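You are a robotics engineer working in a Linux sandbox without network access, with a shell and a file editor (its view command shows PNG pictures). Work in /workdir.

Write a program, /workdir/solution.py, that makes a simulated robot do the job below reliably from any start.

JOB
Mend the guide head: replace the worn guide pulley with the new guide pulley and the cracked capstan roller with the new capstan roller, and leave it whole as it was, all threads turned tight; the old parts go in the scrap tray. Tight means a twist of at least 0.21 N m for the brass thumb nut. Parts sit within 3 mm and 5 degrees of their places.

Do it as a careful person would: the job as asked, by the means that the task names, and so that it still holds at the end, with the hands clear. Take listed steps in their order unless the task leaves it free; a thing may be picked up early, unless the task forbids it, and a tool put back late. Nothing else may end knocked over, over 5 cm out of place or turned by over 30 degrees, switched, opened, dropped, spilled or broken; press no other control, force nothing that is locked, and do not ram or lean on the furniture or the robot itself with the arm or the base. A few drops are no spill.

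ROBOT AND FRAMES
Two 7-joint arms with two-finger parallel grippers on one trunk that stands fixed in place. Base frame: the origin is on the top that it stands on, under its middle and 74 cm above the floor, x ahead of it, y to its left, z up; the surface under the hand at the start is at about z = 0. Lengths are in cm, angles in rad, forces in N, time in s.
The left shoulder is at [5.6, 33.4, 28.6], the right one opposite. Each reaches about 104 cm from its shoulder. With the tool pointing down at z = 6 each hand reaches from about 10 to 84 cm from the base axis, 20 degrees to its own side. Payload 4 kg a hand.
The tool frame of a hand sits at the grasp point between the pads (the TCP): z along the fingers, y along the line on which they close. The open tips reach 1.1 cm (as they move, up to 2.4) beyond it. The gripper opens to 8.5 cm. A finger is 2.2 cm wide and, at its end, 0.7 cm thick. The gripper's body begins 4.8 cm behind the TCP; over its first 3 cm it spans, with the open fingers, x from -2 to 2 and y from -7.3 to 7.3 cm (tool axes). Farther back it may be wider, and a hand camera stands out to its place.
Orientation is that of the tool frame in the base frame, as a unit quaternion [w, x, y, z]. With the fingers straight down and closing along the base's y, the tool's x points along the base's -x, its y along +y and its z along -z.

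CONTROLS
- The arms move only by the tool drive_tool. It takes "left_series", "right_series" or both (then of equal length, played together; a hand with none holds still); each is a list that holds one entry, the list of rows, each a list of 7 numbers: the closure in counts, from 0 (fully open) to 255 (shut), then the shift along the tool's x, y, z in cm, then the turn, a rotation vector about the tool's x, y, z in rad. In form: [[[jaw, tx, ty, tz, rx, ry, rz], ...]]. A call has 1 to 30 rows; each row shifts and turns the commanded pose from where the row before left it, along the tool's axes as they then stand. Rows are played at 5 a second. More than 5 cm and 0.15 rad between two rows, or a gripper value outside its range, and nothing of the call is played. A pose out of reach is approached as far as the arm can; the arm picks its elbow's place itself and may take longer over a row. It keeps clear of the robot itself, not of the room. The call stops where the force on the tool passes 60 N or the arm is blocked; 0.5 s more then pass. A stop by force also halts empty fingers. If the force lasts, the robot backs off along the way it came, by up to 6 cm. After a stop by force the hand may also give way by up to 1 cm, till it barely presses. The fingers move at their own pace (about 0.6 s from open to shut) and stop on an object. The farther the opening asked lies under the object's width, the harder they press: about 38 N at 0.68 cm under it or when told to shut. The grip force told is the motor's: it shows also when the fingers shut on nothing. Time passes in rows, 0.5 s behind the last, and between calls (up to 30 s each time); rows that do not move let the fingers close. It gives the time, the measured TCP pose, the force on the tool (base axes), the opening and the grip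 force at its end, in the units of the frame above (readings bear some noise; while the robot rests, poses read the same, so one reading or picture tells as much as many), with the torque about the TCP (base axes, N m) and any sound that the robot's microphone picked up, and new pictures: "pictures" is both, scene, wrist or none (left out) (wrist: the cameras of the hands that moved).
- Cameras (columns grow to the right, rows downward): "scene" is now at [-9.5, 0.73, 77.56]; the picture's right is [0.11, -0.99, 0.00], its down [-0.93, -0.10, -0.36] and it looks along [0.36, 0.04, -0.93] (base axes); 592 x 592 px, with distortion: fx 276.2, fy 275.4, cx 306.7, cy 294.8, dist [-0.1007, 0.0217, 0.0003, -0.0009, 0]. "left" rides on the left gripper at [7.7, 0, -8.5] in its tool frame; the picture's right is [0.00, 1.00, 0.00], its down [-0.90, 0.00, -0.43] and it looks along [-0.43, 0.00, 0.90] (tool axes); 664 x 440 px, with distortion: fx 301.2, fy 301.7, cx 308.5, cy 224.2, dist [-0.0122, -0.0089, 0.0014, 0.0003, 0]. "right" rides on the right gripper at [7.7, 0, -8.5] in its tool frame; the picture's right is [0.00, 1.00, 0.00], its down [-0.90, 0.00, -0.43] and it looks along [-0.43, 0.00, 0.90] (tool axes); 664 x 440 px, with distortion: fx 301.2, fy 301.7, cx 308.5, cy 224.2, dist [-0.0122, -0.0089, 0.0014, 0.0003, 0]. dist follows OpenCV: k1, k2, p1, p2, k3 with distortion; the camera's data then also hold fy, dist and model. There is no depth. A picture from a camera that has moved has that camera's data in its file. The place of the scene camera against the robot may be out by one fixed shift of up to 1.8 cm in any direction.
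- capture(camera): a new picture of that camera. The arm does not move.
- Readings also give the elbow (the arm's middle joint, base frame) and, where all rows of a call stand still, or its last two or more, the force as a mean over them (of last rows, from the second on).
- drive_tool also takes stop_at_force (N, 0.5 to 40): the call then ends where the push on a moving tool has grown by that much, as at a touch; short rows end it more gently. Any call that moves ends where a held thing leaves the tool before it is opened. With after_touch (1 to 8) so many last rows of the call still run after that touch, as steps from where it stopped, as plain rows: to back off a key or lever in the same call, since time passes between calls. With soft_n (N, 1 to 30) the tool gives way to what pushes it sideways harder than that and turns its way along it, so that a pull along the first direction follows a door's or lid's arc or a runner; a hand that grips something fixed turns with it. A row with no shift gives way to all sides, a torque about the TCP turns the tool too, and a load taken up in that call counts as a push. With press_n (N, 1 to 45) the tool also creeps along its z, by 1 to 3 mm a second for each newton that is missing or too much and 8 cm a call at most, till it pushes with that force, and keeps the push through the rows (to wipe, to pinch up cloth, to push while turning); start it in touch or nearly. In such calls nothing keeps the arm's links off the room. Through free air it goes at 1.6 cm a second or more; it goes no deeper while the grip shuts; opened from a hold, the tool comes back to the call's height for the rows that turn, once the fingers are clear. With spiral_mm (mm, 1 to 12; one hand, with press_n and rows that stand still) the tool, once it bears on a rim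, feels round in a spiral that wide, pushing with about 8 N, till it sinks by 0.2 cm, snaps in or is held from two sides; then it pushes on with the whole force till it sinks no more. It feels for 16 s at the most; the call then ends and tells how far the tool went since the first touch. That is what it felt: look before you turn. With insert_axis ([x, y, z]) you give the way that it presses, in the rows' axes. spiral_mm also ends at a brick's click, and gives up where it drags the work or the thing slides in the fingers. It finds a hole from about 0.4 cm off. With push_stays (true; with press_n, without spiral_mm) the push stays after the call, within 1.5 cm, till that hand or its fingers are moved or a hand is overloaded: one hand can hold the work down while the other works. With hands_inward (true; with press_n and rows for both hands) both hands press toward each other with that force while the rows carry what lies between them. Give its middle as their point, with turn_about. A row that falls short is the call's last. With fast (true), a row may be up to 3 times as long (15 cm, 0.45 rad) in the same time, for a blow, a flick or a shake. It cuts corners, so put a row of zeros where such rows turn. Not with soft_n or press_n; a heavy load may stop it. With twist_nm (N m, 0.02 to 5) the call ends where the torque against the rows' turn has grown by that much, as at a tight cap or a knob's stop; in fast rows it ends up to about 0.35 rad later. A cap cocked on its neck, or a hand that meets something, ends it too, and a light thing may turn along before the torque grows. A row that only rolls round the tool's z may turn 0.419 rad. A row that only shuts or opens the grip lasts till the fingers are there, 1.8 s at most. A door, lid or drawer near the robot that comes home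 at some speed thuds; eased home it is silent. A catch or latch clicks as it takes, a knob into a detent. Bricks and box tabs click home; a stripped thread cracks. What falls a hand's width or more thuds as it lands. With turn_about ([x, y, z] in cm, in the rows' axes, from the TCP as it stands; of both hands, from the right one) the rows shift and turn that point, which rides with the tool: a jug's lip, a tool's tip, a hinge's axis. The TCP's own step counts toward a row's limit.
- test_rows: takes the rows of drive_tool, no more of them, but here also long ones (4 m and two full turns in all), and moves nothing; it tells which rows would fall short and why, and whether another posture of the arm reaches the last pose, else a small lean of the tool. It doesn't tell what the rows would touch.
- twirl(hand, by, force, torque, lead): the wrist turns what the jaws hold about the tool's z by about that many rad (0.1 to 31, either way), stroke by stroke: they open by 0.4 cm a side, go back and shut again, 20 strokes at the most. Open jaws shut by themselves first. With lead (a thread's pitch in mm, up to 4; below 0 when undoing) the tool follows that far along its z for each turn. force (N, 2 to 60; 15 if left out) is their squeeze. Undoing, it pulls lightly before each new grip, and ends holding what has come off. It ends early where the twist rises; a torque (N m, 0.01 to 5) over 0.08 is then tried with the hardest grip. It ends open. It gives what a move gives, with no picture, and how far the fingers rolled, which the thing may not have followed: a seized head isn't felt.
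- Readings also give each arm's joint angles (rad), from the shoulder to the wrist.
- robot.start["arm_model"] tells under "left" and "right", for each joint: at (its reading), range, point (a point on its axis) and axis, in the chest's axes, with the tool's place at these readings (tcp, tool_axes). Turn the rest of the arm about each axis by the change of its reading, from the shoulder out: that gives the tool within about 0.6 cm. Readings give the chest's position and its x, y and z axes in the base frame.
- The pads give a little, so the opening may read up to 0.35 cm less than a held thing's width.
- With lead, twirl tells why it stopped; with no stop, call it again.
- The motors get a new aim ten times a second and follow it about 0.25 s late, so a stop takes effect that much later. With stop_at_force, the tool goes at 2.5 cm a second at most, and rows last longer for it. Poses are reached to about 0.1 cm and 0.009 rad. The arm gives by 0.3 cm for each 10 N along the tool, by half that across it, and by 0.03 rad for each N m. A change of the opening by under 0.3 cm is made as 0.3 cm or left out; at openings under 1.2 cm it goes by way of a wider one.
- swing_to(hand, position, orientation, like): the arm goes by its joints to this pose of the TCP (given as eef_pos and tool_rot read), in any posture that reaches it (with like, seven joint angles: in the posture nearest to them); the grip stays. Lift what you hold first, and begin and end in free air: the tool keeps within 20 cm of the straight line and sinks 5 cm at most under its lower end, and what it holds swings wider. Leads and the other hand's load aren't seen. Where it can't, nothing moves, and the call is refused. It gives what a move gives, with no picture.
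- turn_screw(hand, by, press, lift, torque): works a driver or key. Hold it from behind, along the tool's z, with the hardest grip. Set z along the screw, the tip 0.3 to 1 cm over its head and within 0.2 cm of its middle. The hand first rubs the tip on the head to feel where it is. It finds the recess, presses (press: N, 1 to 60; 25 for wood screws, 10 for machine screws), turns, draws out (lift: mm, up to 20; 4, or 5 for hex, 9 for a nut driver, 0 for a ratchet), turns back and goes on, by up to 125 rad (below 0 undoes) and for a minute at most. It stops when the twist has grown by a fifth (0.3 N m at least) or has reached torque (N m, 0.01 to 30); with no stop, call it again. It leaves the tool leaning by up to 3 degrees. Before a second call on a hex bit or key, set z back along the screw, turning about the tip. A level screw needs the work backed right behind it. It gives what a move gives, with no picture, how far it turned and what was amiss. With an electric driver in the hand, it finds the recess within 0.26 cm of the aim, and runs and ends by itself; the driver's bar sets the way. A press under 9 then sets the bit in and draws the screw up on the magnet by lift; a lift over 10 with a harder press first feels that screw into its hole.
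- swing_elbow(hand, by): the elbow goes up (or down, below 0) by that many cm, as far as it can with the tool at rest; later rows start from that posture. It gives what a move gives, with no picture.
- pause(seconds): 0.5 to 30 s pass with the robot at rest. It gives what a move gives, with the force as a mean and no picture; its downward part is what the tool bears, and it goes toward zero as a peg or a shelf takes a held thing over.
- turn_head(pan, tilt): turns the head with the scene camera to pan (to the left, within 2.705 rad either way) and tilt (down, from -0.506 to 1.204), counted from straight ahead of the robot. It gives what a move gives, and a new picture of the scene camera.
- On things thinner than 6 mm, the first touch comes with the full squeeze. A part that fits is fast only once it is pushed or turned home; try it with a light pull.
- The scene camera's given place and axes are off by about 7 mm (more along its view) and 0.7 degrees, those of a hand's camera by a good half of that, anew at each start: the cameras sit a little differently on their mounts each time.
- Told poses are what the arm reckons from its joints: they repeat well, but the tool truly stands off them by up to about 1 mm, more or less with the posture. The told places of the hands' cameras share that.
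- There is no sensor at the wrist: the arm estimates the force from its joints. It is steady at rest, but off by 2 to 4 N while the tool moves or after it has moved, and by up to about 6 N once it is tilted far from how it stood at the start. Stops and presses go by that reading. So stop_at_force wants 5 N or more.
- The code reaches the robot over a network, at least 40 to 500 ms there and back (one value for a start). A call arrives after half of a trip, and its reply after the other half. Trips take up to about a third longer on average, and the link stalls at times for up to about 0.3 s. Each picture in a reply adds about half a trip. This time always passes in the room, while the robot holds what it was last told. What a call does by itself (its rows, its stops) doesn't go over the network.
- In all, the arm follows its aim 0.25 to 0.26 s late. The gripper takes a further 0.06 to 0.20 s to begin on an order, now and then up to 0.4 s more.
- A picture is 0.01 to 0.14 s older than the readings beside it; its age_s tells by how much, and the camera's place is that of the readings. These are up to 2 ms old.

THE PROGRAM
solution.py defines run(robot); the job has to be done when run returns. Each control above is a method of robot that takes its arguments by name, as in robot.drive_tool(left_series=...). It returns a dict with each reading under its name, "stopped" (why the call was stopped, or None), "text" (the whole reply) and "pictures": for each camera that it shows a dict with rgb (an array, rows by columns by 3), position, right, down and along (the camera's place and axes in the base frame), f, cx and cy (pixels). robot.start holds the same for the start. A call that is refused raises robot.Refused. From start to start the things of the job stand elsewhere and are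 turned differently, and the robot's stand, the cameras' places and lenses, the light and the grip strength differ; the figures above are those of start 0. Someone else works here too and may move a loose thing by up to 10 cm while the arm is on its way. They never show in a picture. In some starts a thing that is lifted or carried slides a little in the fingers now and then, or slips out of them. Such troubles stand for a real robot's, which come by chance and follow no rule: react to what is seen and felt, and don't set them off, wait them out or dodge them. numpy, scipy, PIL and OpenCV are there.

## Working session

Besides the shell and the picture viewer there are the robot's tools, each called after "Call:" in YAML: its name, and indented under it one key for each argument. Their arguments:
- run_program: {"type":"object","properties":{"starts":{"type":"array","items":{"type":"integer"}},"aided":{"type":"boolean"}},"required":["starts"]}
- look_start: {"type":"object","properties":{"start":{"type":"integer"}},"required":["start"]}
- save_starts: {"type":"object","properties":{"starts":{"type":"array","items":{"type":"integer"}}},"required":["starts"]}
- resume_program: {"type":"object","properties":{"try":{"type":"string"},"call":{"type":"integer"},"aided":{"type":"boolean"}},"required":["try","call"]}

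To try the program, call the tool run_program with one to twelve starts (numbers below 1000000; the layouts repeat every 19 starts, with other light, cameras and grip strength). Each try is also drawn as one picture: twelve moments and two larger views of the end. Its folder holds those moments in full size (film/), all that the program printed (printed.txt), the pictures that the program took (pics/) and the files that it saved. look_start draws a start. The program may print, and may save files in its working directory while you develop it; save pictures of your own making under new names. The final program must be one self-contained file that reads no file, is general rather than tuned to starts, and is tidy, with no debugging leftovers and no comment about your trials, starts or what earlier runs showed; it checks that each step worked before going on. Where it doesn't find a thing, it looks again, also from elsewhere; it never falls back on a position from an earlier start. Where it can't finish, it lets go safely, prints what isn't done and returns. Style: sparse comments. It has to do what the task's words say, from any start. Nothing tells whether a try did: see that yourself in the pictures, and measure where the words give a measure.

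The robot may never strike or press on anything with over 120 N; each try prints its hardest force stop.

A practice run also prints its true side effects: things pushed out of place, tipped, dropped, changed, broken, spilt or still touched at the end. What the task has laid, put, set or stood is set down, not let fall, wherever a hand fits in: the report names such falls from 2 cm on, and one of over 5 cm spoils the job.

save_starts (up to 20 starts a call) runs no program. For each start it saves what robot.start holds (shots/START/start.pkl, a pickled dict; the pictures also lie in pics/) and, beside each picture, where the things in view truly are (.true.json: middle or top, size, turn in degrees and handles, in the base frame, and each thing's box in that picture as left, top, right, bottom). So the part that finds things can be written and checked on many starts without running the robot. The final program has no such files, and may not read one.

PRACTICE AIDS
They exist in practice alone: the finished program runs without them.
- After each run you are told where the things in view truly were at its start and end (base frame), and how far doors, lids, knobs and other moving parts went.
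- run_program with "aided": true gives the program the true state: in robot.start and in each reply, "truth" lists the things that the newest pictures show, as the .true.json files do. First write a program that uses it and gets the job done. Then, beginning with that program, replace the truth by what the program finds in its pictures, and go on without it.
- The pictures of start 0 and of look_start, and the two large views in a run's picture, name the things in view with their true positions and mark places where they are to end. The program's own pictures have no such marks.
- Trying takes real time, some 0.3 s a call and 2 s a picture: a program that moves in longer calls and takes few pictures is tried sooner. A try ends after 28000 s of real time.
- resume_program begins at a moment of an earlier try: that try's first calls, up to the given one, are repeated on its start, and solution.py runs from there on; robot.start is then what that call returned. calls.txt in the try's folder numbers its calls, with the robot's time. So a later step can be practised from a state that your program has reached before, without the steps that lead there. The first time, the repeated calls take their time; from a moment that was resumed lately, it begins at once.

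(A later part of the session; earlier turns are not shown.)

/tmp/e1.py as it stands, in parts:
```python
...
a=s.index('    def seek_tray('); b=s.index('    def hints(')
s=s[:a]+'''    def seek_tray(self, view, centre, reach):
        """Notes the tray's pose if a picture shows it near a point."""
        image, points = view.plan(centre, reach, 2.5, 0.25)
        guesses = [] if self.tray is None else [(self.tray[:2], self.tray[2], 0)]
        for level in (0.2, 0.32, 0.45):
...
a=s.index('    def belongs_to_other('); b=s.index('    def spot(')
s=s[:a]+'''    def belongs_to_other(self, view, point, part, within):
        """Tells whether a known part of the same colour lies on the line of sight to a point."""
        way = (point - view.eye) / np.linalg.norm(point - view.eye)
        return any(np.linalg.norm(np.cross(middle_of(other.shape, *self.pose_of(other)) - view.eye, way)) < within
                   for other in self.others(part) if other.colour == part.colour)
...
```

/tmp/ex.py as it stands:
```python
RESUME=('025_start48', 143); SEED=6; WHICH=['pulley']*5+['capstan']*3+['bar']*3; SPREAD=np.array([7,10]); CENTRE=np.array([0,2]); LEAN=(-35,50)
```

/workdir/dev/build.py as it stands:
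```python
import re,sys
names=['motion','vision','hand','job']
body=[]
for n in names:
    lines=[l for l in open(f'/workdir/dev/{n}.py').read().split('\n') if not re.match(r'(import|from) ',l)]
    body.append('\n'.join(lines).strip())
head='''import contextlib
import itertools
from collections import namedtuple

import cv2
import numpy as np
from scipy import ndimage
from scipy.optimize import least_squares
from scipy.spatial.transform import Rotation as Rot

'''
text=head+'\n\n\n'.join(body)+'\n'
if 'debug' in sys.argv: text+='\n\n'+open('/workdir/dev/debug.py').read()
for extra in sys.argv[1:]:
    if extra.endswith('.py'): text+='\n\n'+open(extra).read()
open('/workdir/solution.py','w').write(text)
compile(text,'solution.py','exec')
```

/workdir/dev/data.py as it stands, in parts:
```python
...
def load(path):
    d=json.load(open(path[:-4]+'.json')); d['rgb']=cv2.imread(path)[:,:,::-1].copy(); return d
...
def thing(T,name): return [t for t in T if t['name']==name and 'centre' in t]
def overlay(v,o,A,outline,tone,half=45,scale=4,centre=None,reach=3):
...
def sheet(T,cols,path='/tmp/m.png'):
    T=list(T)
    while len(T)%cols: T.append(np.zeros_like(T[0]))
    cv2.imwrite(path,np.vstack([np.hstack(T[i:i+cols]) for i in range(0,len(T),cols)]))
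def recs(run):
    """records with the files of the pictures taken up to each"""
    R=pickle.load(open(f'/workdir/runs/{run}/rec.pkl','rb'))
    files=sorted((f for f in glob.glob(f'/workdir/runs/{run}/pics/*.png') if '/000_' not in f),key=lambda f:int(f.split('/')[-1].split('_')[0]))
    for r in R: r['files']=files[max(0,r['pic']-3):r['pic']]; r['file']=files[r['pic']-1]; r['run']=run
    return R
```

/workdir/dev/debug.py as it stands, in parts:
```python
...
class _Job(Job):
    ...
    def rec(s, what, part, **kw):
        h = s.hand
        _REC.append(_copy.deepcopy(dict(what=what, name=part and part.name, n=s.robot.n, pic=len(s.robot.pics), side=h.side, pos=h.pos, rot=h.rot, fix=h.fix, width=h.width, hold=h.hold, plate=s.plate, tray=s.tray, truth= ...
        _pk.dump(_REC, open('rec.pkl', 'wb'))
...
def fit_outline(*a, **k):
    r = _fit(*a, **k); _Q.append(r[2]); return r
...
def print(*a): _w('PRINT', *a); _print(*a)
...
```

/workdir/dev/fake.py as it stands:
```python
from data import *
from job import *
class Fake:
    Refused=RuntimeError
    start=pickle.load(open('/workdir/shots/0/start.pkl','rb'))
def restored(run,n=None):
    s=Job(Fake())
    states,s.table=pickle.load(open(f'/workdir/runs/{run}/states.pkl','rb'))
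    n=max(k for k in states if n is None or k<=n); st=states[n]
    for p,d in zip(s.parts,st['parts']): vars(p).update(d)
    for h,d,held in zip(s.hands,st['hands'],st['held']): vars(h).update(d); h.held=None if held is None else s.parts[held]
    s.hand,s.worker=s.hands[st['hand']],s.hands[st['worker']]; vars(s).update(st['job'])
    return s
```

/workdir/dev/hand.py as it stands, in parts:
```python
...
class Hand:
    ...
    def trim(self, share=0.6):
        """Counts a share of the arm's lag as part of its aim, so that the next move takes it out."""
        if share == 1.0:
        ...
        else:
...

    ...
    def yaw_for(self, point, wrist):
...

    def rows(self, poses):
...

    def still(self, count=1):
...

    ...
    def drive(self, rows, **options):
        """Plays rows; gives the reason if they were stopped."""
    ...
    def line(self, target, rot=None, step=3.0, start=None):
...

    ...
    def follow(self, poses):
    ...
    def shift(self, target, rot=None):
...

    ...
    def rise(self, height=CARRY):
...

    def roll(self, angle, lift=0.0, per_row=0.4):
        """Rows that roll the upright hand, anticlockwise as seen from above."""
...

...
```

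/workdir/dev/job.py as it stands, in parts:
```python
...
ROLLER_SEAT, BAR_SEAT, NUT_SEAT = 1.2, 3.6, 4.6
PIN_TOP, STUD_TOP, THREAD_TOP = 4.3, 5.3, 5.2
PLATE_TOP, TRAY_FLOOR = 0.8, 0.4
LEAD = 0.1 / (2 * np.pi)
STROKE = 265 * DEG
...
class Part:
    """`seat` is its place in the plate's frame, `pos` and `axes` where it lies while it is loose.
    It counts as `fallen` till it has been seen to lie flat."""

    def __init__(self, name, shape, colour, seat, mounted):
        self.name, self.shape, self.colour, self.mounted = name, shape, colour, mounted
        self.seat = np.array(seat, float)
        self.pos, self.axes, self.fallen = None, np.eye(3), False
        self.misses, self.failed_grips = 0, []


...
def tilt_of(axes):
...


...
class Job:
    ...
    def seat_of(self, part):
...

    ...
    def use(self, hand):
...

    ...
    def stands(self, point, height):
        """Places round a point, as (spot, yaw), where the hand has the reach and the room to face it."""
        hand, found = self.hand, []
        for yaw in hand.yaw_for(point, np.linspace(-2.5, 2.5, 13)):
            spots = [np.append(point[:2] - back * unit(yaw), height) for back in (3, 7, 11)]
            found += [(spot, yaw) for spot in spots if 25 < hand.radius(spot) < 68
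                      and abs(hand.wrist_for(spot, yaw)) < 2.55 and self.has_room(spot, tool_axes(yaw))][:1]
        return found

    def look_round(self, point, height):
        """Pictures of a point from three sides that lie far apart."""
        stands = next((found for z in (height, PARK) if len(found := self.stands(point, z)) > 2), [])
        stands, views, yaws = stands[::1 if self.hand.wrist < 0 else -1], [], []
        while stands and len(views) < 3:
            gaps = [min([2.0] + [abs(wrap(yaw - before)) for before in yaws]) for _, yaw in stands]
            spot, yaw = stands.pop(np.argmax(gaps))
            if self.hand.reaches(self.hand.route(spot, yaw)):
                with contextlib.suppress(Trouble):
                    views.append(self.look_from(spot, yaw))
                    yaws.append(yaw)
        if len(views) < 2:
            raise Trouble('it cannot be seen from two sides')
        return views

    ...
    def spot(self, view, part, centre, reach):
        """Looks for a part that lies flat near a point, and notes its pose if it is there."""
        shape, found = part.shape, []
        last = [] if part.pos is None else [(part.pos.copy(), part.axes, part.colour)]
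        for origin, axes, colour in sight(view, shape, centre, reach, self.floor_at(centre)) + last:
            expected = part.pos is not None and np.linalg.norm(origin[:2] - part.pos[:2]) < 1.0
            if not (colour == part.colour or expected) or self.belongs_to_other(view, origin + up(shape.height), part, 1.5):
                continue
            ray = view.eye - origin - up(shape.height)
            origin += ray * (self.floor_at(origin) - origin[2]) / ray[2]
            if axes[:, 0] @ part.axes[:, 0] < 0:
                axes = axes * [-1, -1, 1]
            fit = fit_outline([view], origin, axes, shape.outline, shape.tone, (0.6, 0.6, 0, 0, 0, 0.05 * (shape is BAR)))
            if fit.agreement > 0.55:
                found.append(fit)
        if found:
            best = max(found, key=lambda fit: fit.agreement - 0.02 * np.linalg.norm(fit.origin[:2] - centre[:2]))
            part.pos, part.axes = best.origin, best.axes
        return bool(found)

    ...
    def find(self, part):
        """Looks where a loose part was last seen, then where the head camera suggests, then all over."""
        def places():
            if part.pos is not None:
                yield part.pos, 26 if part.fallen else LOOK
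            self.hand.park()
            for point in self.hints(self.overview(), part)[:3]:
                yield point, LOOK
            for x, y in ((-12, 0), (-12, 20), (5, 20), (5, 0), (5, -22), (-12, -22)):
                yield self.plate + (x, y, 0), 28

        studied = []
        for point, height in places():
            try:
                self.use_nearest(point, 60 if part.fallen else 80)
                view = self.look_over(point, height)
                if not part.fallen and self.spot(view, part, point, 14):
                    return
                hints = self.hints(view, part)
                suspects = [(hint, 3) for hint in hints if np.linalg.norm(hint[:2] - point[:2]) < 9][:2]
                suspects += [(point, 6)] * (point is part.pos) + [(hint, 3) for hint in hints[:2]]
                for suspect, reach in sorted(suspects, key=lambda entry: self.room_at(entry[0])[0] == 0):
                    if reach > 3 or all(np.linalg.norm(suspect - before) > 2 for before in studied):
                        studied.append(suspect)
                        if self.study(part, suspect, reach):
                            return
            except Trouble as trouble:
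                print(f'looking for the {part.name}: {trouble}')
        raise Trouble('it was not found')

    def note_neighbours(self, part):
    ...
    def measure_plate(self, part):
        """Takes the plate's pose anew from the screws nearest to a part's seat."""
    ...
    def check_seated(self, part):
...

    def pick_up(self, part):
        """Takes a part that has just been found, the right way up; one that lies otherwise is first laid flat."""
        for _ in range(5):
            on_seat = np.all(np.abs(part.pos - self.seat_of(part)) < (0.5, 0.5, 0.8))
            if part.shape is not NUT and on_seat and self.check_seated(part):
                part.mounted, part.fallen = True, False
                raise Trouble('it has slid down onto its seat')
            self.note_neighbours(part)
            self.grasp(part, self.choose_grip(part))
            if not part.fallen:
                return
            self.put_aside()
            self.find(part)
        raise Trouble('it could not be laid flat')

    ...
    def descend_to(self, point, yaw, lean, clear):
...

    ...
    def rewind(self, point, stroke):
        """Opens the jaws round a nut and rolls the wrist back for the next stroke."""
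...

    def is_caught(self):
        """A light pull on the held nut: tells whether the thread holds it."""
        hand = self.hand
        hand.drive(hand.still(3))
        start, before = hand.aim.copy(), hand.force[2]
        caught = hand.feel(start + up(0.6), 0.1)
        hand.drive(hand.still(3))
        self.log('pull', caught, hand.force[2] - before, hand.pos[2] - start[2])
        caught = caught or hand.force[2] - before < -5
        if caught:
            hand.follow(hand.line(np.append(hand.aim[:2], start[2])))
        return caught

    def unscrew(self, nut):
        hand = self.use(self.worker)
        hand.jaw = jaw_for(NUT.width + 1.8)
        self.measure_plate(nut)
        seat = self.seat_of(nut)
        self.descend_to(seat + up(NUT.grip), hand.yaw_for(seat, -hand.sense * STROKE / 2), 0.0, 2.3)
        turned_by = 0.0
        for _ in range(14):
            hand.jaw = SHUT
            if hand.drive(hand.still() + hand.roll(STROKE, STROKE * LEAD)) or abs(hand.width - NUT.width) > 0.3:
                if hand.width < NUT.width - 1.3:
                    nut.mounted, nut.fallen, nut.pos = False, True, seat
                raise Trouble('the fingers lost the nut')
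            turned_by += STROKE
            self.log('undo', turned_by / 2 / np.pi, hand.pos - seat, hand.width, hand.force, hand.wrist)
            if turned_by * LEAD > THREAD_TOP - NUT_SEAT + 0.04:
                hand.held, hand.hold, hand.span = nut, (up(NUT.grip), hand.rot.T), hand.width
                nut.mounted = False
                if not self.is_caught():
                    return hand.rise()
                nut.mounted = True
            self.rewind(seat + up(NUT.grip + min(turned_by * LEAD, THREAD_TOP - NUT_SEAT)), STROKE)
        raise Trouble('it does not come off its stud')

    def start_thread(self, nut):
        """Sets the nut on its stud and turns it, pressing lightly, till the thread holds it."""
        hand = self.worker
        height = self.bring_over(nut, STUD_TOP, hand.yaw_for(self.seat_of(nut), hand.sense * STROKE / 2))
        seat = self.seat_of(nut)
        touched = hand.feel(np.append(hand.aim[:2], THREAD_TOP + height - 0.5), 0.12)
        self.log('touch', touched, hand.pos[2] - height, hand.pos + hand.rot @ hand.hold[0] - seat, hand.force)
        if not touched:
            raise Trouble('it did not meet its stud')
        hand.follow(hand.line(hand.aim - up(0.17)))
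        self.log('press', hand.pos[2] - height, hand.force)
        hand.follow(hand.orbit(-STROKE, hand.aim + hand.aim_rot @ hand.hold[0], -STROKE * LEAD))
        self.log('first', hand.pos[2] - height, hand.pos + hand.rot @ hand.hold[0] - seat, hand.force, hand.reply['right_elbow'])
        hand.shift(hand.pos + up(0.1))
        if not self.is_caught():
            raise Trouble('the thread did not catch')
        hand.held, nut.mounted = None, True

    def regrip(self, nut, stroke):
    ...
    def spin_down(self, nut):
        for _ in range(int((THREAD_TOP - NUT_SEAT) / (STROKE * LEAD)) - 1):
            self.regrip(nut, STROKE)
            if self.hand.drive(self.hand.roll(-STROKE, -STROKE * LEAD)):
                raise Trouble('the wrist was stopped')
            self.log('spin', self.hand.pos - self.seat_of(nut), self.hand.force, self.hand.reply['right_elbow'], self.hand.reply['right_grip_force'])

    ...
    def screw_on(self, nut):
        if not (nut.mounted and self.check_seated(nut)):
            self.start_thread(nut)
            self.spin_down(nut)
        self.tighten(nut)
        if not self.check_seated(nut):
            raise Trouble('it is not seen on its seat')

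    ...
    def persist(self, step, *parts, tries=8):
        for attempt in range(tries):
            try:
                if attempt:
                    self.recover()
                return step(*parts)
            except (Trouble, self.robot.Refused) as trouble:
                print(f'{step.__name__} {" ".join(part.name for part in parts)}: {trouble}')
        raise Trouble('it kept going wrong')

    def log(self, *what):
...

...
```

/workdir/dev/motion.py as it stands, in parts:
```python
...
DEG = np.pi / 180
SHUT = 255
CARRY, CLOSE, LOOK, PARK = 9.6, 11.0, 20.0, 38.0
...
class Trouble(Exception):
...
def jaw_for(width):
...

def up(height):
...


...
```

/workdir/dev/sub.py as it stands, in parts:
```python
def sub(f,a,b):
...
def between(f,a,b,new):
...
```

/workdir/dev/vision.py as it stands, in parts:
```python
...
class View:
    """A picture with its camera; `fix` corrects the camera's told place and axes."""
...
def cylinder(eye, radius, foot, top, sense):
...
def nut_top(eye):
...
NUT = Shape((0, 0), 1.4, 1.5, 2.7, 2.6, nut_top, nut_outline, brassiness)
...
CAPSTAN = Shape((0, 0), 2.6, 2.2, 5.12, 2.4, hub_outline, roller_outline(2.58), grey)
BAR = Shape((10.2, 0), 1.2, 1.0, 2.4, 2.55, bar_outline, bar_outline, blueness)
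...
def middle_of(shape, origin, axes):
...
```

View /tmp/m.png

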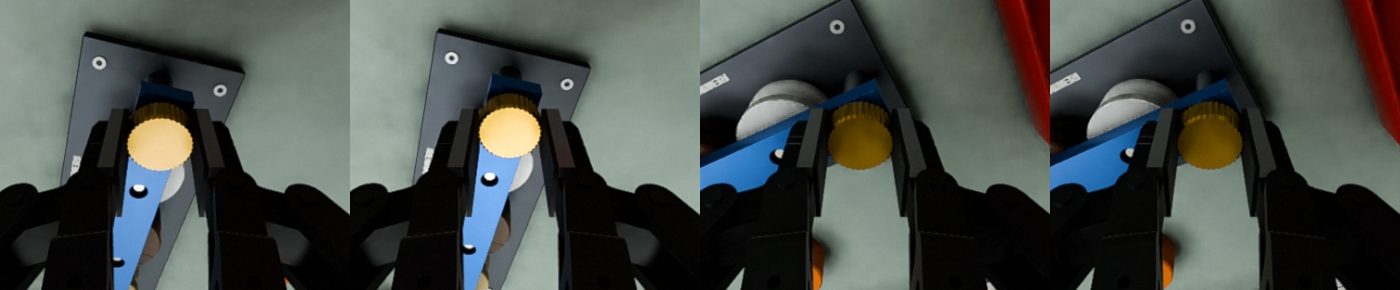

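```bash
cd /workdir; cat > /tmp/e.py <<'E'
from sub import *
J='job.py'
between(J,'    def is_caught(self):','    def start_thread(self, nut):','''    def is_caught(self):
        """Lifts the held nut bit by bit: if the thread holds it, the guide head's weight comes to bear."""
        hand, start = self.hand, self.hand.aim.copy()
        for lift in (0.2, 0.4, 0.7, 1.1, 1.6, 2.2):
            hand.drive(hand.rows(hand.line(start + up(lift), step=0.2)) + hand.still(3))
            self.log('pull', lift, hand.force[2], hand.pos[2] - start[2])
            if hand.force[2] < -7:
                hand.follow(hand.line(start, step=0.2))
                return True
        return False

    def unscrew(self, nut):
        hand = self.use(self.worker)
        hand.jaw = jaw_for(NUT.width + 1.8)
        self.measure_plate(nut)
        seat = self.seat_of(nut)
        self.descend_to(seat + up(NUT.grip + nut.raised), hand.yaw_for(seat, -hand.sense * STROKE / 2), 0.0, 2.3)
        for _ in range(14):
            hand.jaw = SHUT
            if hand.drive(hand.still() + hand.roll(STROKE, STROKE * LEAD)) or abs(hand.width - NUT.width) > 0.3:
                if hand.width < NUT.width - 1.3:
                    nut.mounted, nut.fallen, nut.pos = False, True, seat
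                raise Trouble('the fingers lost the nut')
            self.log('undo', nut.raised, hand.pos - seat, hand.width, hand.force, hand.wrist)
            if nut.raised + STROKE * LEAD > THREAD + 0.04:
                hand.held, hand.hold, hand.span = nut, (up(NUT.grip), hand.rot.T), hand.width
                nut.mounted = False
                if not self.is_caught():
                    return hand.rise()
                nut.mounted = True
            nut.raised = min(nut.raised + STROKE * LEAD, THREAD)
            self.rewind(seat + up(NUT.grip + nut.raised), STROKE)
        raise Trouble('it does not come off its stud')

''')
sub(J,"PIN_TOP, STUD_TOP, THREAD_TOP = 4.3, 5.3, 5.2\n","PIN_TOP, STUD_TOP, THREAD = 4.3, 5.3, 0.6\n")
sub(J,"THREAD_TOP + height - 0.5","NUT_SEAT + THREAD + height - 0.5")
sub(J,"        hand.shift(hand.pos + up(0.1))\n        if not self.is_caught():","        hand.trim(1.0)\n        if not self.is_caught():")
sub(J,"        hand.held, nut.mounted = None, True\n","        hand.held, nut.mounted, nut.raised = None, True, THREAD - STROKE * LEAD\n")
sub(J,"        for _ in range(int((THREAD_TOP - NUT_SEAT) / (STROKE * LEAD)) - 1):\n","        while nut.raised > STROKE * LEAD:\n")
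sub(J,"            self.log('spin',","            nut.raised -= STROKE * LEAD\n            self.log('spin',")
sub(J,"        self.misses, self.failed_grips = 0, []\n","        self.misses, self.failed_grips, self.raised = 0, [], 0.0\n")
sub(J,"It counts as `fallen` till it has been seen to lie flat.\"\"\"","It counts as `fallen` till it has been seen to lie flat. A nut is `raised` so far up its stud.\"\"\"")
sub(J,'''            on_seat = np.all(np.abs(part.pos - self.seat_of(part)) < (0.5, 0.5, 0.8))
            if part.shape is not NUT and on_seat and self.check_seated(part):
                part.mounted, part.fallen = True, False
                raise Trouble('it has slid down onto its seat')
''','''            if self.is_back(part):
                raise Trouble('it has slid back onto the guide head')
''')
sub(J,'''    def pick_up(self, part):''','''    def is_back(self, part):
        """Notes whether a part that was taken for loose sits on a stud or on its seat."""
        for mate in self.nuts if part.shape is NUT else [part]:
            gap = part.pos - self.seat_of(mate)
            if not mate.mounted and np.all(np.abs(gap) < (0.5, 0.5, 0.9)) and part.axes[2, 2] > 0.9:
                part.seat, mate.seat = mate.seat, part.seat
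                if part.shape is NUT or self.check_seated(part):
                    part.mounted, part.fallen, part.raised = True, False, np.clip(gap[2], 0, THREAD)
                    return True
        return False

    def pick_up(self, part):''')
sub(J,'''        if not (nut.mounted and self.check_seated(nut)):
            self.start_thread(nut)
            self.spin_down(nut)
''','''        if not (nut.mounted and nut.raised < 0.2 and self.check_seated(nut)):
            self.start_thread(nut)
            self.spin_down(nut)
''')
sub(J,"for back in (3, 7, 11)]","for back in range(3, 20, 4)]")
sub(J,'''            fit = fit_outline([view], origin, axes, shape.outline, shape.tone, (0.6, 0.6, 0, 0, 0, 0.05 * (shape is BAR)))
''','''            outline = shape.outline if len(shape.outline(view.eye - origin)) else shape.body
            fit = fit_outline([view], origin, axes, outline, shape.tone, (0.6, 0.6, 0, 0, 0, 0.05 * (shape is BAR)))
''')
sub(J,'''                print(f'looking for the {part.name}: {trouble}')
        raise''','''                print(f'looking for the {part.name}: {trouble}')
        part.fallen = False
        raise''')
sub(J,"            except Trouble as trouble:\n                print(f'looking","            except (Trouble, self.robot.Refused) as trouble:\n                print(f'looking")
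E
dev/py /tmp/e.py; cat dev/sub.py; grep -n "THREAD_TOP" dev/*.py
cat > /tmp/a.py <<'E'
from fake import *
R=[r for r in recs('031_start75') if r['what']=='spot' and r['name']=='new capstan roller' and r['n'] in (223,259)]
for r in R:
    s=restored('031_start75',r['n']); v=View(load(r['file']),r['fix']); s.capstan.pos=r['centre'].copy()
    print(s.spot(v,s.capstan,r['centre'],3),s.capstan.pos, fit_outline([v],r['centre'],np.eye(3),CAPSTAN.body,grey,(0.6,0.6,0,0,0,0))[2:])
    s.hand=s.worker; print([(a.round(),round(b/DEG)) for a,b in s.stands(r['centre'],14)])
E
dev/py /tmp/a.py
```

```text
def sub(f,a,b):
    f='/workdir/dev/'+f
    s=open(f).read(); assert s.count(a)==1,(f,a,s.count(a)); open(f,'w').write(s.replace(a,b))
def between(f,a,b,new):
    f='/workdir/dev/'+f; s=open(f).read(); i=s.index(a); j=s.index(b,i); open(f,'w').write(s[:i]+new+s[j:])
True [  4.922 -23.159   0.   ] (0.6703296703296703, 91)
[(array([17., -9., 14.]), -131), (array([-11., -12.,  14.]), -35)]
True [  4.952 -23.272   0.   ] (0.6483516483516484, 91)
[(array([17., -9., 14.]), -131), (array([-11., -12.,  14.]), -35)]
```

```bash
cd /workdir; cat > /tmp/e.py <<'E'
from sub import *
J='job.py'
sub(J,'''        stands = next((found for z in (height, PARK) if len(found := self.stands(point, z)) > 2), [])
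''','''        stands = self.stands(point, height)
        if len(stands) < 3:
            stands += self.stands(point, PARK)
''')
E
dev/py /tmp/e.py; grep STEP runs/031_start72/log.txt | tail -2; echo "RESUME=('031_start72', $(grep 'STEP screw' runs/031_start72/log.txt | head -1 | sed 's/^\[//; s/ .*//'))" > /tmp/ex.py; cat /tmp/ex.py; python3 dev/build.py debug /tmp/ex.py
```

```text
[230 435s] STEP refit the bridge bar
[262 467s] STEP screw a thumb nut tight
RESUME=('031_start72', 262)
```

Call:
resume_program:
  try: "031_start72"
  call: 262
  aided: true

```text
start 72: the program ran to its end; ended at 863 s after 221 calls; force stops 0; side effects: none; picture: runs/033_start72/film.png
truly, at the start (base frame, cm): guide pulley middle [30.5, 5.8, 2.3], turned -90.0 degrees; capstan roller middle [31.8, -28.9, 1.1], turned 126.0 degrees; guide pulley middle [40.1, 8.0, 1.1], turned 165.0 degrees; bridge bar middle [30.5, 0.0, 4.1], turned -90.0 degrees; brass thumb nut middle [30.5, 10.0, 5.3], turned -90.0 degrees; brass thumb nut middle [30.5, -10.0, 5.3], turned -90.0 degrees; worn guide pulley middle [30.5, -5.8, 2.3], turned -90.0 degrees; cracked capstan roller middle [30.5, 0.0, 2.3], turned -90.0 degrees; scrap tray top [31.0, 24.0, 0.4], turned -90.0 degrees; leaflet middle [58.4, -8.9, 13.3], turned -93.0 degrees; scrap tray middle [31.0, 24.0, 1.8], turned -90.0 degrees; guide head plate middle [30.5, 0.0, 2.7], turned -90.0 degrees; clamp knob middle [34.0, 46.5, 1.0], turned 0.0 degrees; unpolished connector middle [24.0, 42.1, 3.6], turned -90.0 degrees; unpolished connector middle [24.0, 45.3, 3.6], turned -90.0 degrees; unpolished connector middle [24.0, 48.5, 3.6], turned -90.0 degrees
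truly, at the end (base frame, cm): guide pulley middle [30.8, 5.4, 2.3], turned -91.0 degrees; capstan roller middle [30.7, -0.4, 2.3], turned 126.0 degrees; guide pulley middle [30.6, -6.2, 2.3], turned -121.0 degrees; bridge bar middle [30.7, -0.4, 4.1], turned -91.0 degrees; brass thumb nut middle [30.8, 9.6, 5.3], turned -118.0 degrees; brass thumb nut middle [30.6, -10.4, 5.3], turned 34.0 degrees; worn guide pulley middle [28.4, 21.7, 1.5], turned -89.0 degrees; cracked capstan roller middle [33.7, 26.2, 1.5], turned -90.0 degrees; scrap tray top [31.0, 24.0, 0.4], turned -90.0 degrees; eight-way polishing jig middle [30.5, 70.0, 5.6], turned -90.0 degrees; unpolished connector middle [24.0, 54.9, 3.6], turned -90.0 degrees; leaflet middle [56.9, 70.0, 13.3], turned -90.0 degrees; brass collar middle [34.0, 55.5, 0.6], turned 0.0 degrees; unpolished connector middle [24.0, 51.7, 3.6], turned -90.0 degrees; unpolished connector middle [24.0, 48.5, 3.6], turned -90.0 degrees; clamp knob middle [34.0, 46.5, 1.0], turned 0.0 degrees
screw_on brass thumb nut: the thread did not catch
screw_on brass thumb nut: the thread did not catch
The guide head is mended.
```

```bash
cd /workdir; grep -v -E "spot|spin|plate \[" runs/033_start72/log.txt | cut -c1-150; echo "RESUME=('031_start75', 199)" > /tmp/ex.py; python3 dev/build.py debug /tmp/ex.py
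```

```text
[263 468s] STEP screw a thumb nut tight
[268 472s] grip right turn 0.00 lean 0.00 along 0 open 4.70 room 4.17 cost 0.00
[278 483s] inspect True [ 0.1  -0.04  2.62] was [0.04 0.   2.62] tilt [-1.16  0.79] q 0.97 w 2.69 err [-0.03 -0.02 -0.01] tilt 0 yaw 70.0
[283 488s] touch True 5.42 [ 0.01 -0.02  0.82] [-0.2  1.2 -1.2]
[284 488s] press 5.24 [-1.   0.2 -0.9]
[286 497s] first 5.16 [ 0.06 -0.03  0.56] [ 0.1 -0.1 -3. ] [16.12, -16.3, 65.9]
[287 498s] pull 0.20 -9.50 0.00
[320 577s] test 25.00 [ 0.05 -0.02  2.7 ] [-0.2 -0.9  0.4] False [21.42, -21.69, 66.1]
   # 325 586.20 stopped in row 5 (right hand): the torque grew by the amount asked; the commanded pose is now the measured one [30.61, -10.31, 7.26] [
[325 586s] test 24.19 [-0.06  0.03  2.66] [ 0.   0.3 -0.2] True [29.49, -29.21, 63.28]
   # 330 595.90 stopped in row 3 (right hand): the torque grew by the amount asked; the commanded pose is now the measured one [30.65, -10.38, 7.22] [
[330 596s] test 2.41 [-0.02 -0.04  2.62] [-0.8  1.2  0.7] True [38.92, -35.8, 54.6]
   # 335 603.20 stopped in row 2 (right hand): the torque grew by the amount asked; the commanded pose is now the measured one [30.68, -10.35, 7.31] [
[335 603s] test 2.71 [ 0.01 -0.01  2.71] [-1.3  0.8 -0.4] True [44.72, -37.8, 44.51]
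[342 610s]   seat error [0.03 0.07 0.05]
[342 610s] check brass thumb nut True q 1.00 err [ 0.04 -0.08  0.05] tilt 0 yaw 34.0
[342 610s] STEP screw a thumb nut tight
[347 614s] grip right turn 0.00 lean 0.00 along 0 open 4.70 room 5.03 cost 0.00
[357 626s] inspect True [ 0.02 -0.03  2.58] was [0.02 0.   2.58] tilt [4.96 1.01] q 0.78 w 2.69 err [-0.06  0.02 -0.03] tilt 1 yaw 86.0
[362 631s] touch True 5.30 [-0.03  0.07  0.7 ] [0.8 0.4 1.4]
[363 632s] press 5.30 [0.5 0.1 3.5]
[365 640s] first 5.28 [0.03 0.07 0.68] [-1.2  0.5  5.3] [33.09, -14.4, 54.9]
[366 641s] pull 0.20 0.60 0.00
[367 643s] pull 0.40 -0.30 0.20
[368 644s] pull 0.70 -0.80 0.51
[369 646s] pull 1.10 -1.40 0.93
[370 648s] pull 1.60 -0.90 1.45
[371 650s] pull 2.20 -1.30 2.07
PRINT screw_on brass thumb nut: the thread did not catch
[371 650s] RECOVER
[375 659s] inspect True [ 0.02 -0.01  2.58] was [ 0.02 -0.03  2.58] tilt [ 5.31 -1.03] q 0.80 w 2.69 err [-0.04 -0.03  0.02] tilt 0 yaw 87.0
[380 664s] touch True 5.36 [-0.01  0.    0.76] [ 0.2  0.9 -1. ]
[381 664s] press 5.28 [-0.5  0.1  0. ]
[383 672s] first 5.29 [0.02 0.02 0.69] [0.8 0.8 0.5] [29.81, -13.2, 57.1]
[384 674s] pull 0.20 -1.90 0.03
[385 675s] pull 0.40 -0.80 0.33
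[386 677s] pull 0.70 -1.90 0.65
[387 679s] pull 1.10 -1.50 1.05
[388 680s] pull 1.60 -1.40 1.48
[389 682s] pull 2.20 -0.70 2.16
PRINT screw_on brass thumb nut: the thread did not catch
[389 682s] RECOVER
[393 691s] inspect True [-0.01 -0.04  2.58] was [ 0.02 -0.01  2.58] tilt [ 5.65 -2.06] q 0.82 w 2.69 err [ 0.   -0.04  0.01] tilt 0 yaw 86.0
[398 697s] touch True 5.27 [0.   0.03 0.67] [0.4 1.6 0.5]
[399 698s] press 5.26 [0.1 0.8 2.6]
[401 706s] first 5.15 [ 0.06 -0.06  0.55] [-0.4  0.7  3.4] [28.49, -12.69, 57.81]
[402 707s] pull 0.20 -2.30 0.00
[403 708s] pull 0.40 -8.90 0.00
[436 792s] test 25.00 [-0.06  0.02  2.68] [-0.6 -0.5  0.1] False [33.81, -16.41, 55.49]
[441 801s] test 25.00 [-0.07 -0.04  2.65] [-2.8 -3.1  0.2] False [40.79, -18.7, 47.51]
[446 810s] test 25.00 [-0.05 -0.01  2.66] [ 0.3 -0.1  0.3] False [41.72, -18.89, 45.79]
   # 451 817.70 stopped in row 4 (right hand): the torque grew by the amount asked; the commanded pose is now the measured one [30.8, 9.59, 7.29] [33.
[451 818s] test 13.42 [0.07 0.02 2.69] [1.3 0.4 0. ] True [42.4, -18.9, 44.4]
   # 456 827.10 stopped in row 5 (right hand): the torque grew by the amount asked; the commanded pose is now the measured one [30.79, 9.59, 7.28] [33
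[456 827s] test 14.97 [0.06 0.02 2.68] [0.9 1.1 0.6] True [42.61, -19.01, 44.01]
   # 461 834.40 stopped in row 2 (right hand): the torque grew by the amount asked; the commanded pose is now the measured one [30.74, 9.6, 7.3] [33.0
[461 834s] test 1.99 [0.01 0.03 2.7 ] [ 0.9  0.2 -0.4] True [43.09, -18.89, 42.69]
[468 841s]   seat error [0.01 0.19 0.25]
[468 841s] check brass thumb nut True q 1.00 err [ 0.01 -0.12  0.05] tilt 0 yaw -118.0
[468 841s] STEP check the finished work
[470 843s] tray [(array([31.02, 23.89]), 1, 0.51, 88), (array([30.95, 23.8 ]), 180, 0.52, 88), (array([30.96, 23.8 ]), 180, 0.55, 88), (array([30.96, 
[480 853s]   seat error [ 0.03 -0.02 -0.08]
[480 853s] check bridge bar True q 0.66 err [ 0.01 -0.09  0.  ] tilt 0 yaw -91.0
[480 853s] RECOVER
PRINT The guide head is mended.
```

```bash
cd /workdir; cat > /tmp/a.py <<'E'
from data import *
from job import *
import os
T=[]; rows=[]
for run in sorted(os.listdir('/workdir/runs')):
    if int(run[:3])<20 or not os.path.exists(f'/workdir/runs/{run}/rec.pkl'): continue
    for r in recs(run):
        if r['what']!='inspect': continue
        o,a=r['hold']; o0,a0=r['before']; P=r['pos']+r['rot']@o; A=r['rot']@a
        nm={'new guide pulley':'guide pulley','new capstan roller':'capstan roller'}.get(r['name'],r['name'])
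        c=thing(r['truth'],nm)
        if not c: continue
        t=min(c,key=lambda t:np.linalg.norm(t['centre']-P))
        tt=min(t['tilt'],180-t['tilt']); est=tilt_of(A)/DEG; prior=tilt_of(r['rot']@a0)/DEG
        rows.append((r['name'],est,tt))
        if abs(est-tt)>2.5 or abs(prior-tt)>2.5 or np.linalg.norm(o-o0)>0.35:
            print(run,r['n'],r['name'][:12],'est %.1f prior %.1f true %d'%(est,prior,tt),'slide',o-o0)
            if 'nut' in r['name'] and abs(est-tt)>2.5 and len(T)<8: T.append(overlay(View(load(r['file']),r['fix']),P,A,NUT.outline,NUT.tone,half=50,scale=3))
for n in set(r[0] for r in rows):
    e=np.array([r[1:] for r in rows if r[0]==n]); print(n,len(e),'err rms',np.sqrt(np.mean((e[:,0]-e[:,1])**2)).round(2))
sheet(T,4)
E
dev/py /tmp/a.py
```

```text
025_start39 58 brass thumb  est 5.8 prior 0.1 true 6 slide [ 0.525 -0.004 -0.   ]
025_start44 108 brass thumb  est 5.2 prior 0.2 true 6 slide [-0.154  0.028 -0.258]
025_start44 155 worn guide p est 1.4 prior 0.3 true 1 slide [ 0.017 -0.094  0.68 ]
025_start44 306 bridge bar est 6.4 prior 0.5 true 6 slide [0.019 0.057 0.029]
025_start45 297 cracked caps est 0.3 prior 0.2 true 0 slide [ 0.213  0.    -0.367]
025_start46 58 brass thumb  est 3.3 prior 0.2 true 4 slide [ 0.02  -0.053  0.   ]
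025_start48 104 brass thumb  est 3.3 prior 0.4 true 0 slide [-0.038  0.004 -0.   ]
025_start49 58 brass thumb  est 2.1 prior 0.5 true 3 slide [ 0.182 -0.061 -0.   ]
031_start57 57 brass thumb  est 5.2 prior 0.5 true 6 slide [-0.009 -0.054  0.   ]
031_start59 57 brass thumb  est 4.5 prior 0.2 true 6 slide [0.124 0.047 0.   ]
031_start60 238 new capstan  est 0.2 prior 0.1 true 1 slide [0.019 0.079 0.465]
031_start63 100 brass thumb  est 3.7 prior 0.5 true 3 slide [-0.019 -0.094  0.166]
031_start66 243 cracked caps est 1.1 prior 0.3 true 1 slide [-0.266 -0.023  0.445]
031_start70 169 new guide pu est 17.2 prior 15.2 true 15 slide [ 1.248 -0.014 -1.372]
031_start75 100 brass thumb  est 6.2 prior 0.4 true 1 slide [ 0.121 -0.09   0.   ]
032_start62 161 brass thumb  est 4.7 prior 0.2 true 6 slide [ 0.495 -0.029  0.168]
032_start62 308 brass thumb  est 2.2 prior 0.2 true 3 slide [-0.231 -0.028  0.   ]
033_start72 357 brass thumb  est 4.9 prior 0.6 true 1 slide [ 0.003 -0.031  0.   ]Traceback (most recent call last):
  File "/tmp/a.py", line 18, in <module>
    if 'nut' in r['name'] and abs(est-tt)>2.5 and len(T)<8: T.append(overlay(View(load(r['file']),r['fix']),P,A,NUT.outline,NUT.tone,half=50,scale=3))
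                                                                     ~~~~~~~^^^^^^^^^^^^^^^^^^^^^^^^^^^^^^^^^^^^^^^^^^^^^^^^^^^^^^^^^^^^^^^^^^^^^^^^^
  File "/workdir/dev/data.py", line 15, in overlay
    _,local,across,edges,strong=vision.trace_edges(v,o,A,outline,tone,reach)
    ^^^^^^^^^^^^^^^^^^^^^^^^^^^
TypeError: cannot unpack non-iterable NoneType object
```

View /tmp/m.png

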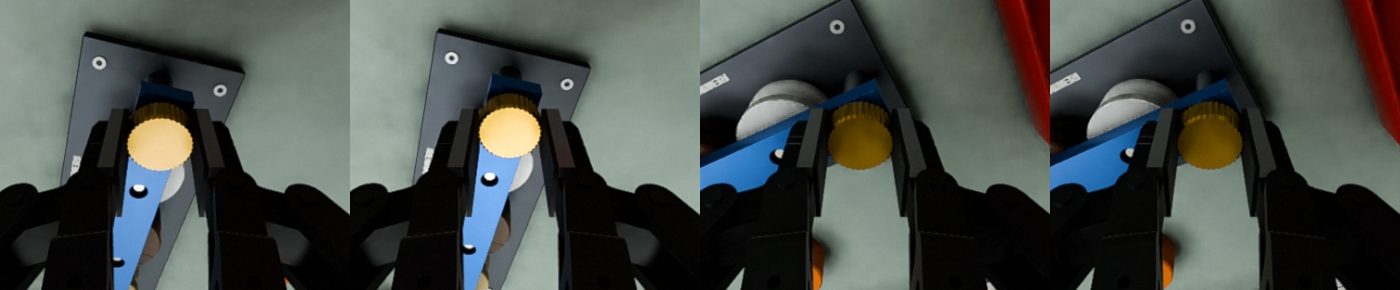

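```bash
cd /workdir; ls runs/033_start72/pics | grep png | sort -n | head -5; cat > /tmp/a.py <<'E'
from data import *
from job import *
import os
T=[]; rows=[]
for run in sorted(os.listdir('/workdir/runs')):
    if int(run[:3])<21 or not os.path.exists(f'/workdir/runs/{run}/rec.pkl'): continue
    files=glob.glob(f'/workdir/runs/{run}/pics/*_right.json'); P_=np.array([json.load(open(f))['position'] for f in files])
    for r in recs(run):
        if r['what']!='inspect' or 'nut' not in r['name'] or r['side']!='right': continue
        c=thing(r['truth'],r['name'])
        if not c: continue
        f=r['file']; eye=r['pos']+r['rot']@[7.7,0,-8.5]
        if np.linalg.norm(load(f)['position']-eye)>0.6: f=files[np.argmin(np.linalg.norm(P_-eye,axis=1))][:-5]+'.png'
        o,a=r['hold']; o0,a0=r['before']; P=r['pos']+r['rot']@o; A=r['rot']@a
        t=min(c,key=lambda t:np.linalg.norm(t['centre']-P)); v=View(load(f),r['fix'])
        rows.append(dict(run=run,n=r['n'],f=f,r={k:r[k] for k in('pos','rot','fix','hold','before')},t=t))
        if abs(tilt_of(A)/DEG-t['tilt'])>2.5 and len(T)<4 or t['tilt']>=5 and 0: T.append(overlay(v,P,A,NUT.outline,NUT.tone,half=55,scale=3))
pickle.dump(rows,open('/tmp/nuts.pkl','wb')); print(len(rows))
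for q in [q for q in rows if q['t']['tilt']>=5][:2]+rows[20:22]:
    r=q['r']; o,a=r['hold']; T.append(overlay(View(load(q['f']),r['fix']),r['pos']+r['rot']@o,r['rot']@a,NUT.body,NUT.tone,half=55,scale=3))
sheet(T,4)
E
dev/py /tmp/a.py
```

```text
303_right.png
306_right.png
308_right.png
311_right.png
313_right.png
94
```

View /tmp/m.png

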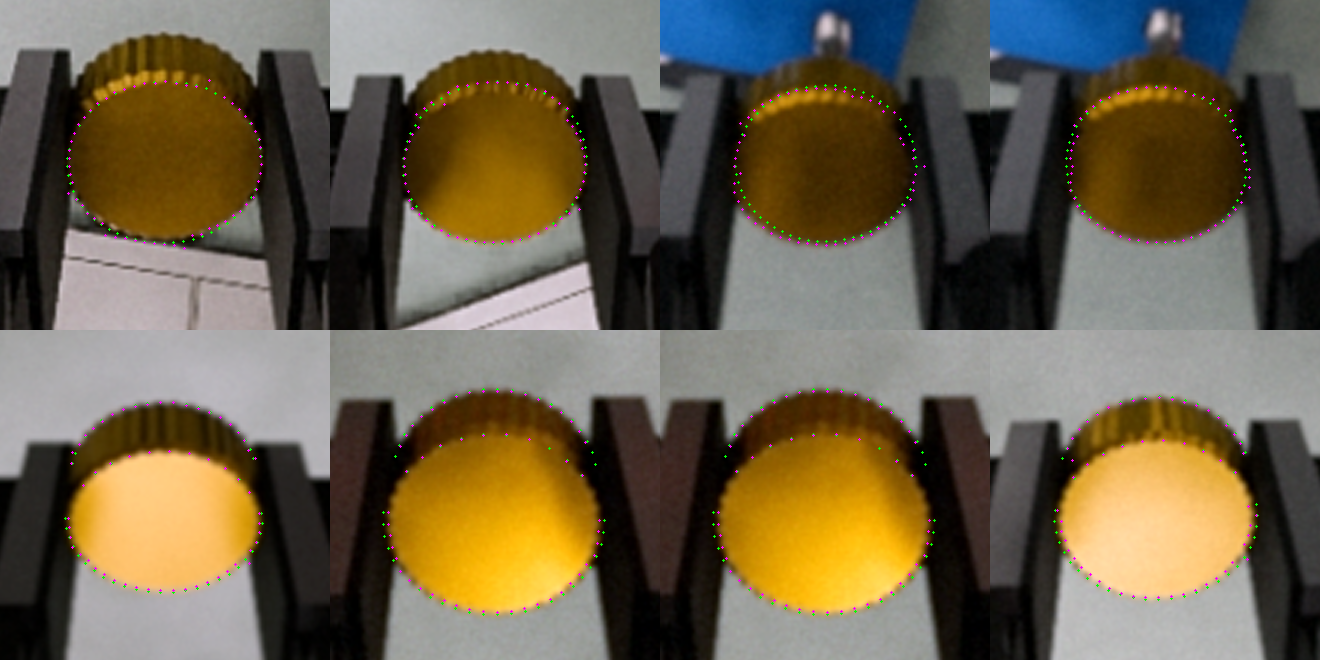

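```bash
cd /workdir; cat > /tmp/a.py <<'E'
from data import *
from job import *
rows=pickle.load(open('/tmp/nuts.pkl','rb'))
V=[View(load(q['f']),q['r']['fix']) for q in rows]
def sil(r,foot,top): return lambda eye: cylinder(eye,r,foot,top,-1)
def both(r,foot,top): return lambda eye: np.vstack([cylinder(eye,r,foot,top,-1),nut_top(eye)])
def ends(r,foot,top,k=0.5):
    def f(eye):
        c=cylinder(eye,r,foot,top,-1); n=c[:,:2]/r; e=eye[:2]/np.linalg.norm(eye[:2])
        t=nut_top(eye); 
        return np.vstack([c[(c[:,2]<foot+0.01)&(n@e>k)], t[t[:,:2]@e<0.6]])
    return f
def test(name,outline,show=False):
    E=[]
    for q,v in zip(rows,V):
        r=q['r']; offset,axes=r['before']; pos,rot=r['pos'],r['rot']
        if q['run'].startswith('033') and q['n']>360: axes=rows[-3]['r']['before'][1]
        def fit(slide,depth): return fit_outline([v],pos+rot@(offset+slide),rot@axes,outline,NUT.tone,(0.4,0.06,depth,0.02,0.1,0),rot)
        best=fit(0,0.25)
        for slide in ((0.5,0,0),(-0.5,0,0),(0,0,0.6),(1,0,0),(-1,0,0),(0,0,1.2)):
            if best.agreement<0.85: best=max(best._replace(points=1),fit(slide,0.25)._replace(points=0),key=lambda f:f.agreement+0.03*f.points)
        slide=rot.T@(best.origin-pos)-offset
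        if abs(slide[2])<0.15: best=fit(slide*[1,1,0],0)
        E.append([tilt_of(best.axes)/DEG-q['t']['tilt'],*(middle_of(NUT,best.origin,best.axes)-q['t']['centre']),best.agreement,q['t']['tilt'],(rot.T@best.axes)[0,2]/DEG])
    E=np.array(E); z=E[:,5]<1
    print(name,'tilt rms %.2f max %.1f  bias %.2f'%(np.sqrt(np.mean(E[:,0]**2)),np.abs(E[:,0]).max(),E[z,6].mean()),'n>2:',(np.abs(E[:,0])>2).sum(),'pos rms',np.sqrt(np.mean(E[:,1:4]**2,0)),'q min %.2f mean %.2f'%(E[:,4].min(),E[:,4].mean()))
    return E
test('top',nut_top); test('body',nut_outline); test('sil',sil(1.35,.5,1.47)); test('both',both(1.35,.5,1.47)); test('ends',ends(1.35,.5,1.47))
E
dev/py /tmp/a.py
```

```text
top tilt rms 1.23 max 5.5  bias -0.20 n>2: 4 pos rms [0.075 0.089 0.061] q min 0.75 mean 0.96
body tilt rms 2.92 max 7.2  bias 1.06 n>2: 31 pos rms [0.106 0.096 0.175] q min 0.70 mean 0.86
sil tilt rms 4.12 max 24.9  bias 1.00 n>2: 56 pos rms [0.169 0.131 0.26 ] q min 0.64 mean 0.87
both tilt rms 1.27 max 4.9  bias -1.07 n>2: 3 pos rms [0.084 0.087 0.05 ] q min 0.74 mean 0.87
ends tilt rms 1.35 max 5.2  bias 0.04 n>2: 11 pos rms [0.079 0.087 0.06 ] q min 0.85 mean 0.98
```

```bash
cd /workdir; sed -i '$d' /tmp/a.py; cat >> /tmp/a.py <<'E'
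A=test('top',nut_top)
for foot in (0.5,0.53,0.56):
  for r in (1.33,1.37):
    B=test(f'both {foot} {r}',both(r,foot,1.47))
    print('   ',[(rows[i]['run'][-7:],rows[i]['n'],round(B[i,0],1),B[i,5]) for i in np.where(np.abs(B[:,0])>2)[0]])
B=test('ends',ends(1.35,.5,1.47))
m=np.where(np.abs(A[:,6])<np.abs(B[:,6]),A[:,0],B[:,0]); print('min rule',np.sqrt(np.mean(m**2)),np.abs(m).max())
print([(rows[i]['run'][-7:],rows[i]['n'],round(A[i,6],1),round(B[i,6],1),A[i,5]) for i in np.where((np.abs(A[:,0])>2)|(A[:,5]>2))[0]])
E
dev/py /tmp/a.py | sed 's/np.float64//g'
```

```text
top tilt rms 1.23 max 5.5  bias -0.20 n>2: 4 pos rms [0.075 0.089 0.061] q min 0.75 mean 0.96
both 0.5 1.33 tilt rms 2.07 max 5.5  bias 0.08 n>2: 17 pos rms [0.087 0.093 0.063] q min 0.65 mean 0.88
    [('start46', 310, (4.9), (0.0)), ('start49', 280, (2.7), (0.0)), ('start49', 362, (5.4), (0.0)), ('start57', 389, (2.3), (0.0)), ('start59', 57, (-2.0), (6.0)), ('start60', 481, (4.7), (0.0)), ('start62', 298, (5.5), (0.0)), ('start62', 390, (5.5), (0.0)), ('start63', 379, (3.8), (1.0)), ('start74', 57, (2.4), (0.0)), ('start75', 57, (5.0), (0.0)), ('start75', 100, (4.4), (1.0)), ('start62', 161, (-3.8), (6.0)), ('start72', 278, (4.6), (0.0)), ('start72', 357, (4.8), (1.0)), ('start72', 375, (5.3), (0.0)), ('start72', 393, (5.4), (0.0))]
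both 0.5 1.37 tilt rms 1.82 max 8.5  bias -0.24 n>2: 4 pos rms [0.09  0.091 0.091] q min 0.61 mean 0.81
    [('start21', 334, (8.5), (0.0)), ('start24', 408, (7.2), (0.0)), ('start45', 403, (6.8), (1.0)), ('start48', 104, (8.0), (0.0))]
both 0.53 1.33 tilt rms 2.60 max 6.8  bias 1.22 n>2: 29 pos rms [0.098 0.096 0.073] q min 0.71 mean 0.87
    [('start24', 408, (5.0), (0.0)), ('start39', 342, (5.5), (0.0)), ('start42', 888, (2.4), (0.0)), ('start45', 485, (5.6), (0.0)), ('start46', 310, (4.8), (0.0)), ('start48', 104, (6.8), (0.0)), ('start49', 280, (2.6), (0.0)), ('start49', 362, (2.5), (0.0)), ('start50', 496, (4.5), (0.0)), ('start57', 307, (4.5), (0.0)), ('start57', 389, (2.8), (0.0)), ('start59', 57, (-2.1), (6.0)), ('start60', 399, (4.3), (0.0)), ('start60', 481, (4.6), (0.0)), ('start62', 298, (5.5), (0.0)), ('start62', 390, (5.5), (0.0)), ('start63', 297, (5.0), (0.0)), ('start63', 379, (3.7), (1.0)), ('start70', 374, (4.3), (0.0)), ('start70', 466, (4.8), (0.0)), ('start71', 368, (2.2), (0.0)), ('start72', 277, (4.6), (0.0)), ('start74', 57, (4.1), (0.0)), ('start75', 57, (4.9), (0.0)), ('start75', 100, (4.3), (1.0)), ('start62', 161, (-3.9), (6.0)), ('start72', 278, (4.5), (0.0)), ('start72', 375, (5.2), (0.0)), ('start72', 393, (5.4), (0.0))]
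both 0.53 1.37 tilt rms 1.66 max 8.1  bias -0.74 n>2: 7 pos rms [0.086 0.089 0.07 ] q min 0.64 mean 0.83
    [('start21', 334, (8.1), (0.0)), ('start24', 408, (6.8), (0.0)), ('start39', 424, (2.2), (0.0)), ('start42', 801, (2.0), (0.0)), ('start45', 403, (6.4), (1.0)), ('start60', 399, (2.1), (0.0)), ('start70', 466, (2.4), (0.0))]
both 0.56 1.33 tilt rms 2.34 max 7.9  bias 0.00 n>2: 30 pos rms [0.115 0.102 0.101] q min 0.61 mean 0.84
    [('start24', 408, (5.0), (0.0)), ('start39', 342, (4.9), (0.0)), ('start42', 888, (2.8), (0.0)), ('start46', 310, (4.6), (0.0)), ('start46', 392, (2.7), (0.0)), ('start48', 104, (7.9), (0.0)), ('start49', 280, (2.6), (0.0)), ('start49', 362, (2.9), (0.0)), ('start50', 496, (2.7), (0.0)), ('start50', 578, (2.2), (1.0)), ('start57', 389, (3.2), (0.0)), ('start59', 57, (-2.1), (6.0)), ('start59', 289, (4.2), (1.0)), ('start59', 371, (2.1), (1.0)), ('start60', 399, (4.2), (0.0)), ('start60', 481, (3.1), (0.0)), ('start62', 298, (5.5), (0.0)), ('start62', 390, (5.4), (0.0)), ('start63', 379, (2.0), (1.0)), ('start70', 374, (4.3), (0.0)), ('start71', 368, (2.5), (0.0)), ('start72', 277, (4.5), (0.0)), ('start73', 360, (4.6), (0.0)), ('start74', 57, (3.5), (0.0)), ('start75', 57, (2.2), (0.0)), ('start75', 100, (4.2), (1.0)), ('start62', 161, (-4.0), (6.0)), ('start72', 278, (4.4), (0.0)), ('start72', 375, (2.6), (0.0)), ('start72', 393, (2.8), (0.0))]
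both 0.56 1.37 tilt rms 1.72 max 6.4  bias -1.14 n>2: 12 pos rms [0.088 0.089 0.059] q min 0.65 mean 0.83
    [('start22', 301, (2.0), (0.0)), ('start24', 408, (6.4), (0.0)), ('start42', 801, (2.3), (0.0)), ('start45', 403, (6.0), (1.0)), ('start59', 57, (-2.3), (6.0)), ('start60', 399, (2.4), (0.0)), ('start60', 481, (2.0), (0.0)), ('start70', 466, (2.5), (0.0)), ('start75', 100, (5.4), (1.0)), ('start62', 161, (-2.0), (6.0)), ('start72', 278, (2.0), (0.0)), ('start72', 357, (5.0), (1.0))]
ends tilt rms 1.35 max 5.2  bias 0.04 n>2: 11 pos rms [0.079 0.087 0.06 ] q min 0.85 mean 0.98
min rule 0.9084659150918116 4.375268606203344
[('start39', 58, (-6.0), (-6.2), (6.0)), ('start44', 108, (5.0), (5.3), (6.0)), ('start46', 58, (3.2), (2.9), (4.0)), ('start48', 104, (3.2), (4.9), (0.0)), ('start49', 58, (2.1), (1.4), (3.0)), ('start57', 57, (5.0), (6.1), (6.0)), ('start59', 57, (4.6), (1.7), (6.0)), ('start63', 57, (2.8), (4.0), (3.0)), ('start63', 100, (3.0), (1.5), (3.0)), ('start75', 100, (5.3), (-0.5), (1.0)), ('start62', 161, (4.7), (5.8), (6.0)), ('start62', 308, (2.1), (2.5), (3.0)), ('start72', 357, (5.9), (-2.8), (1.0)), ('start72', 375, (5.3), (-1.0), (0.0))]
```

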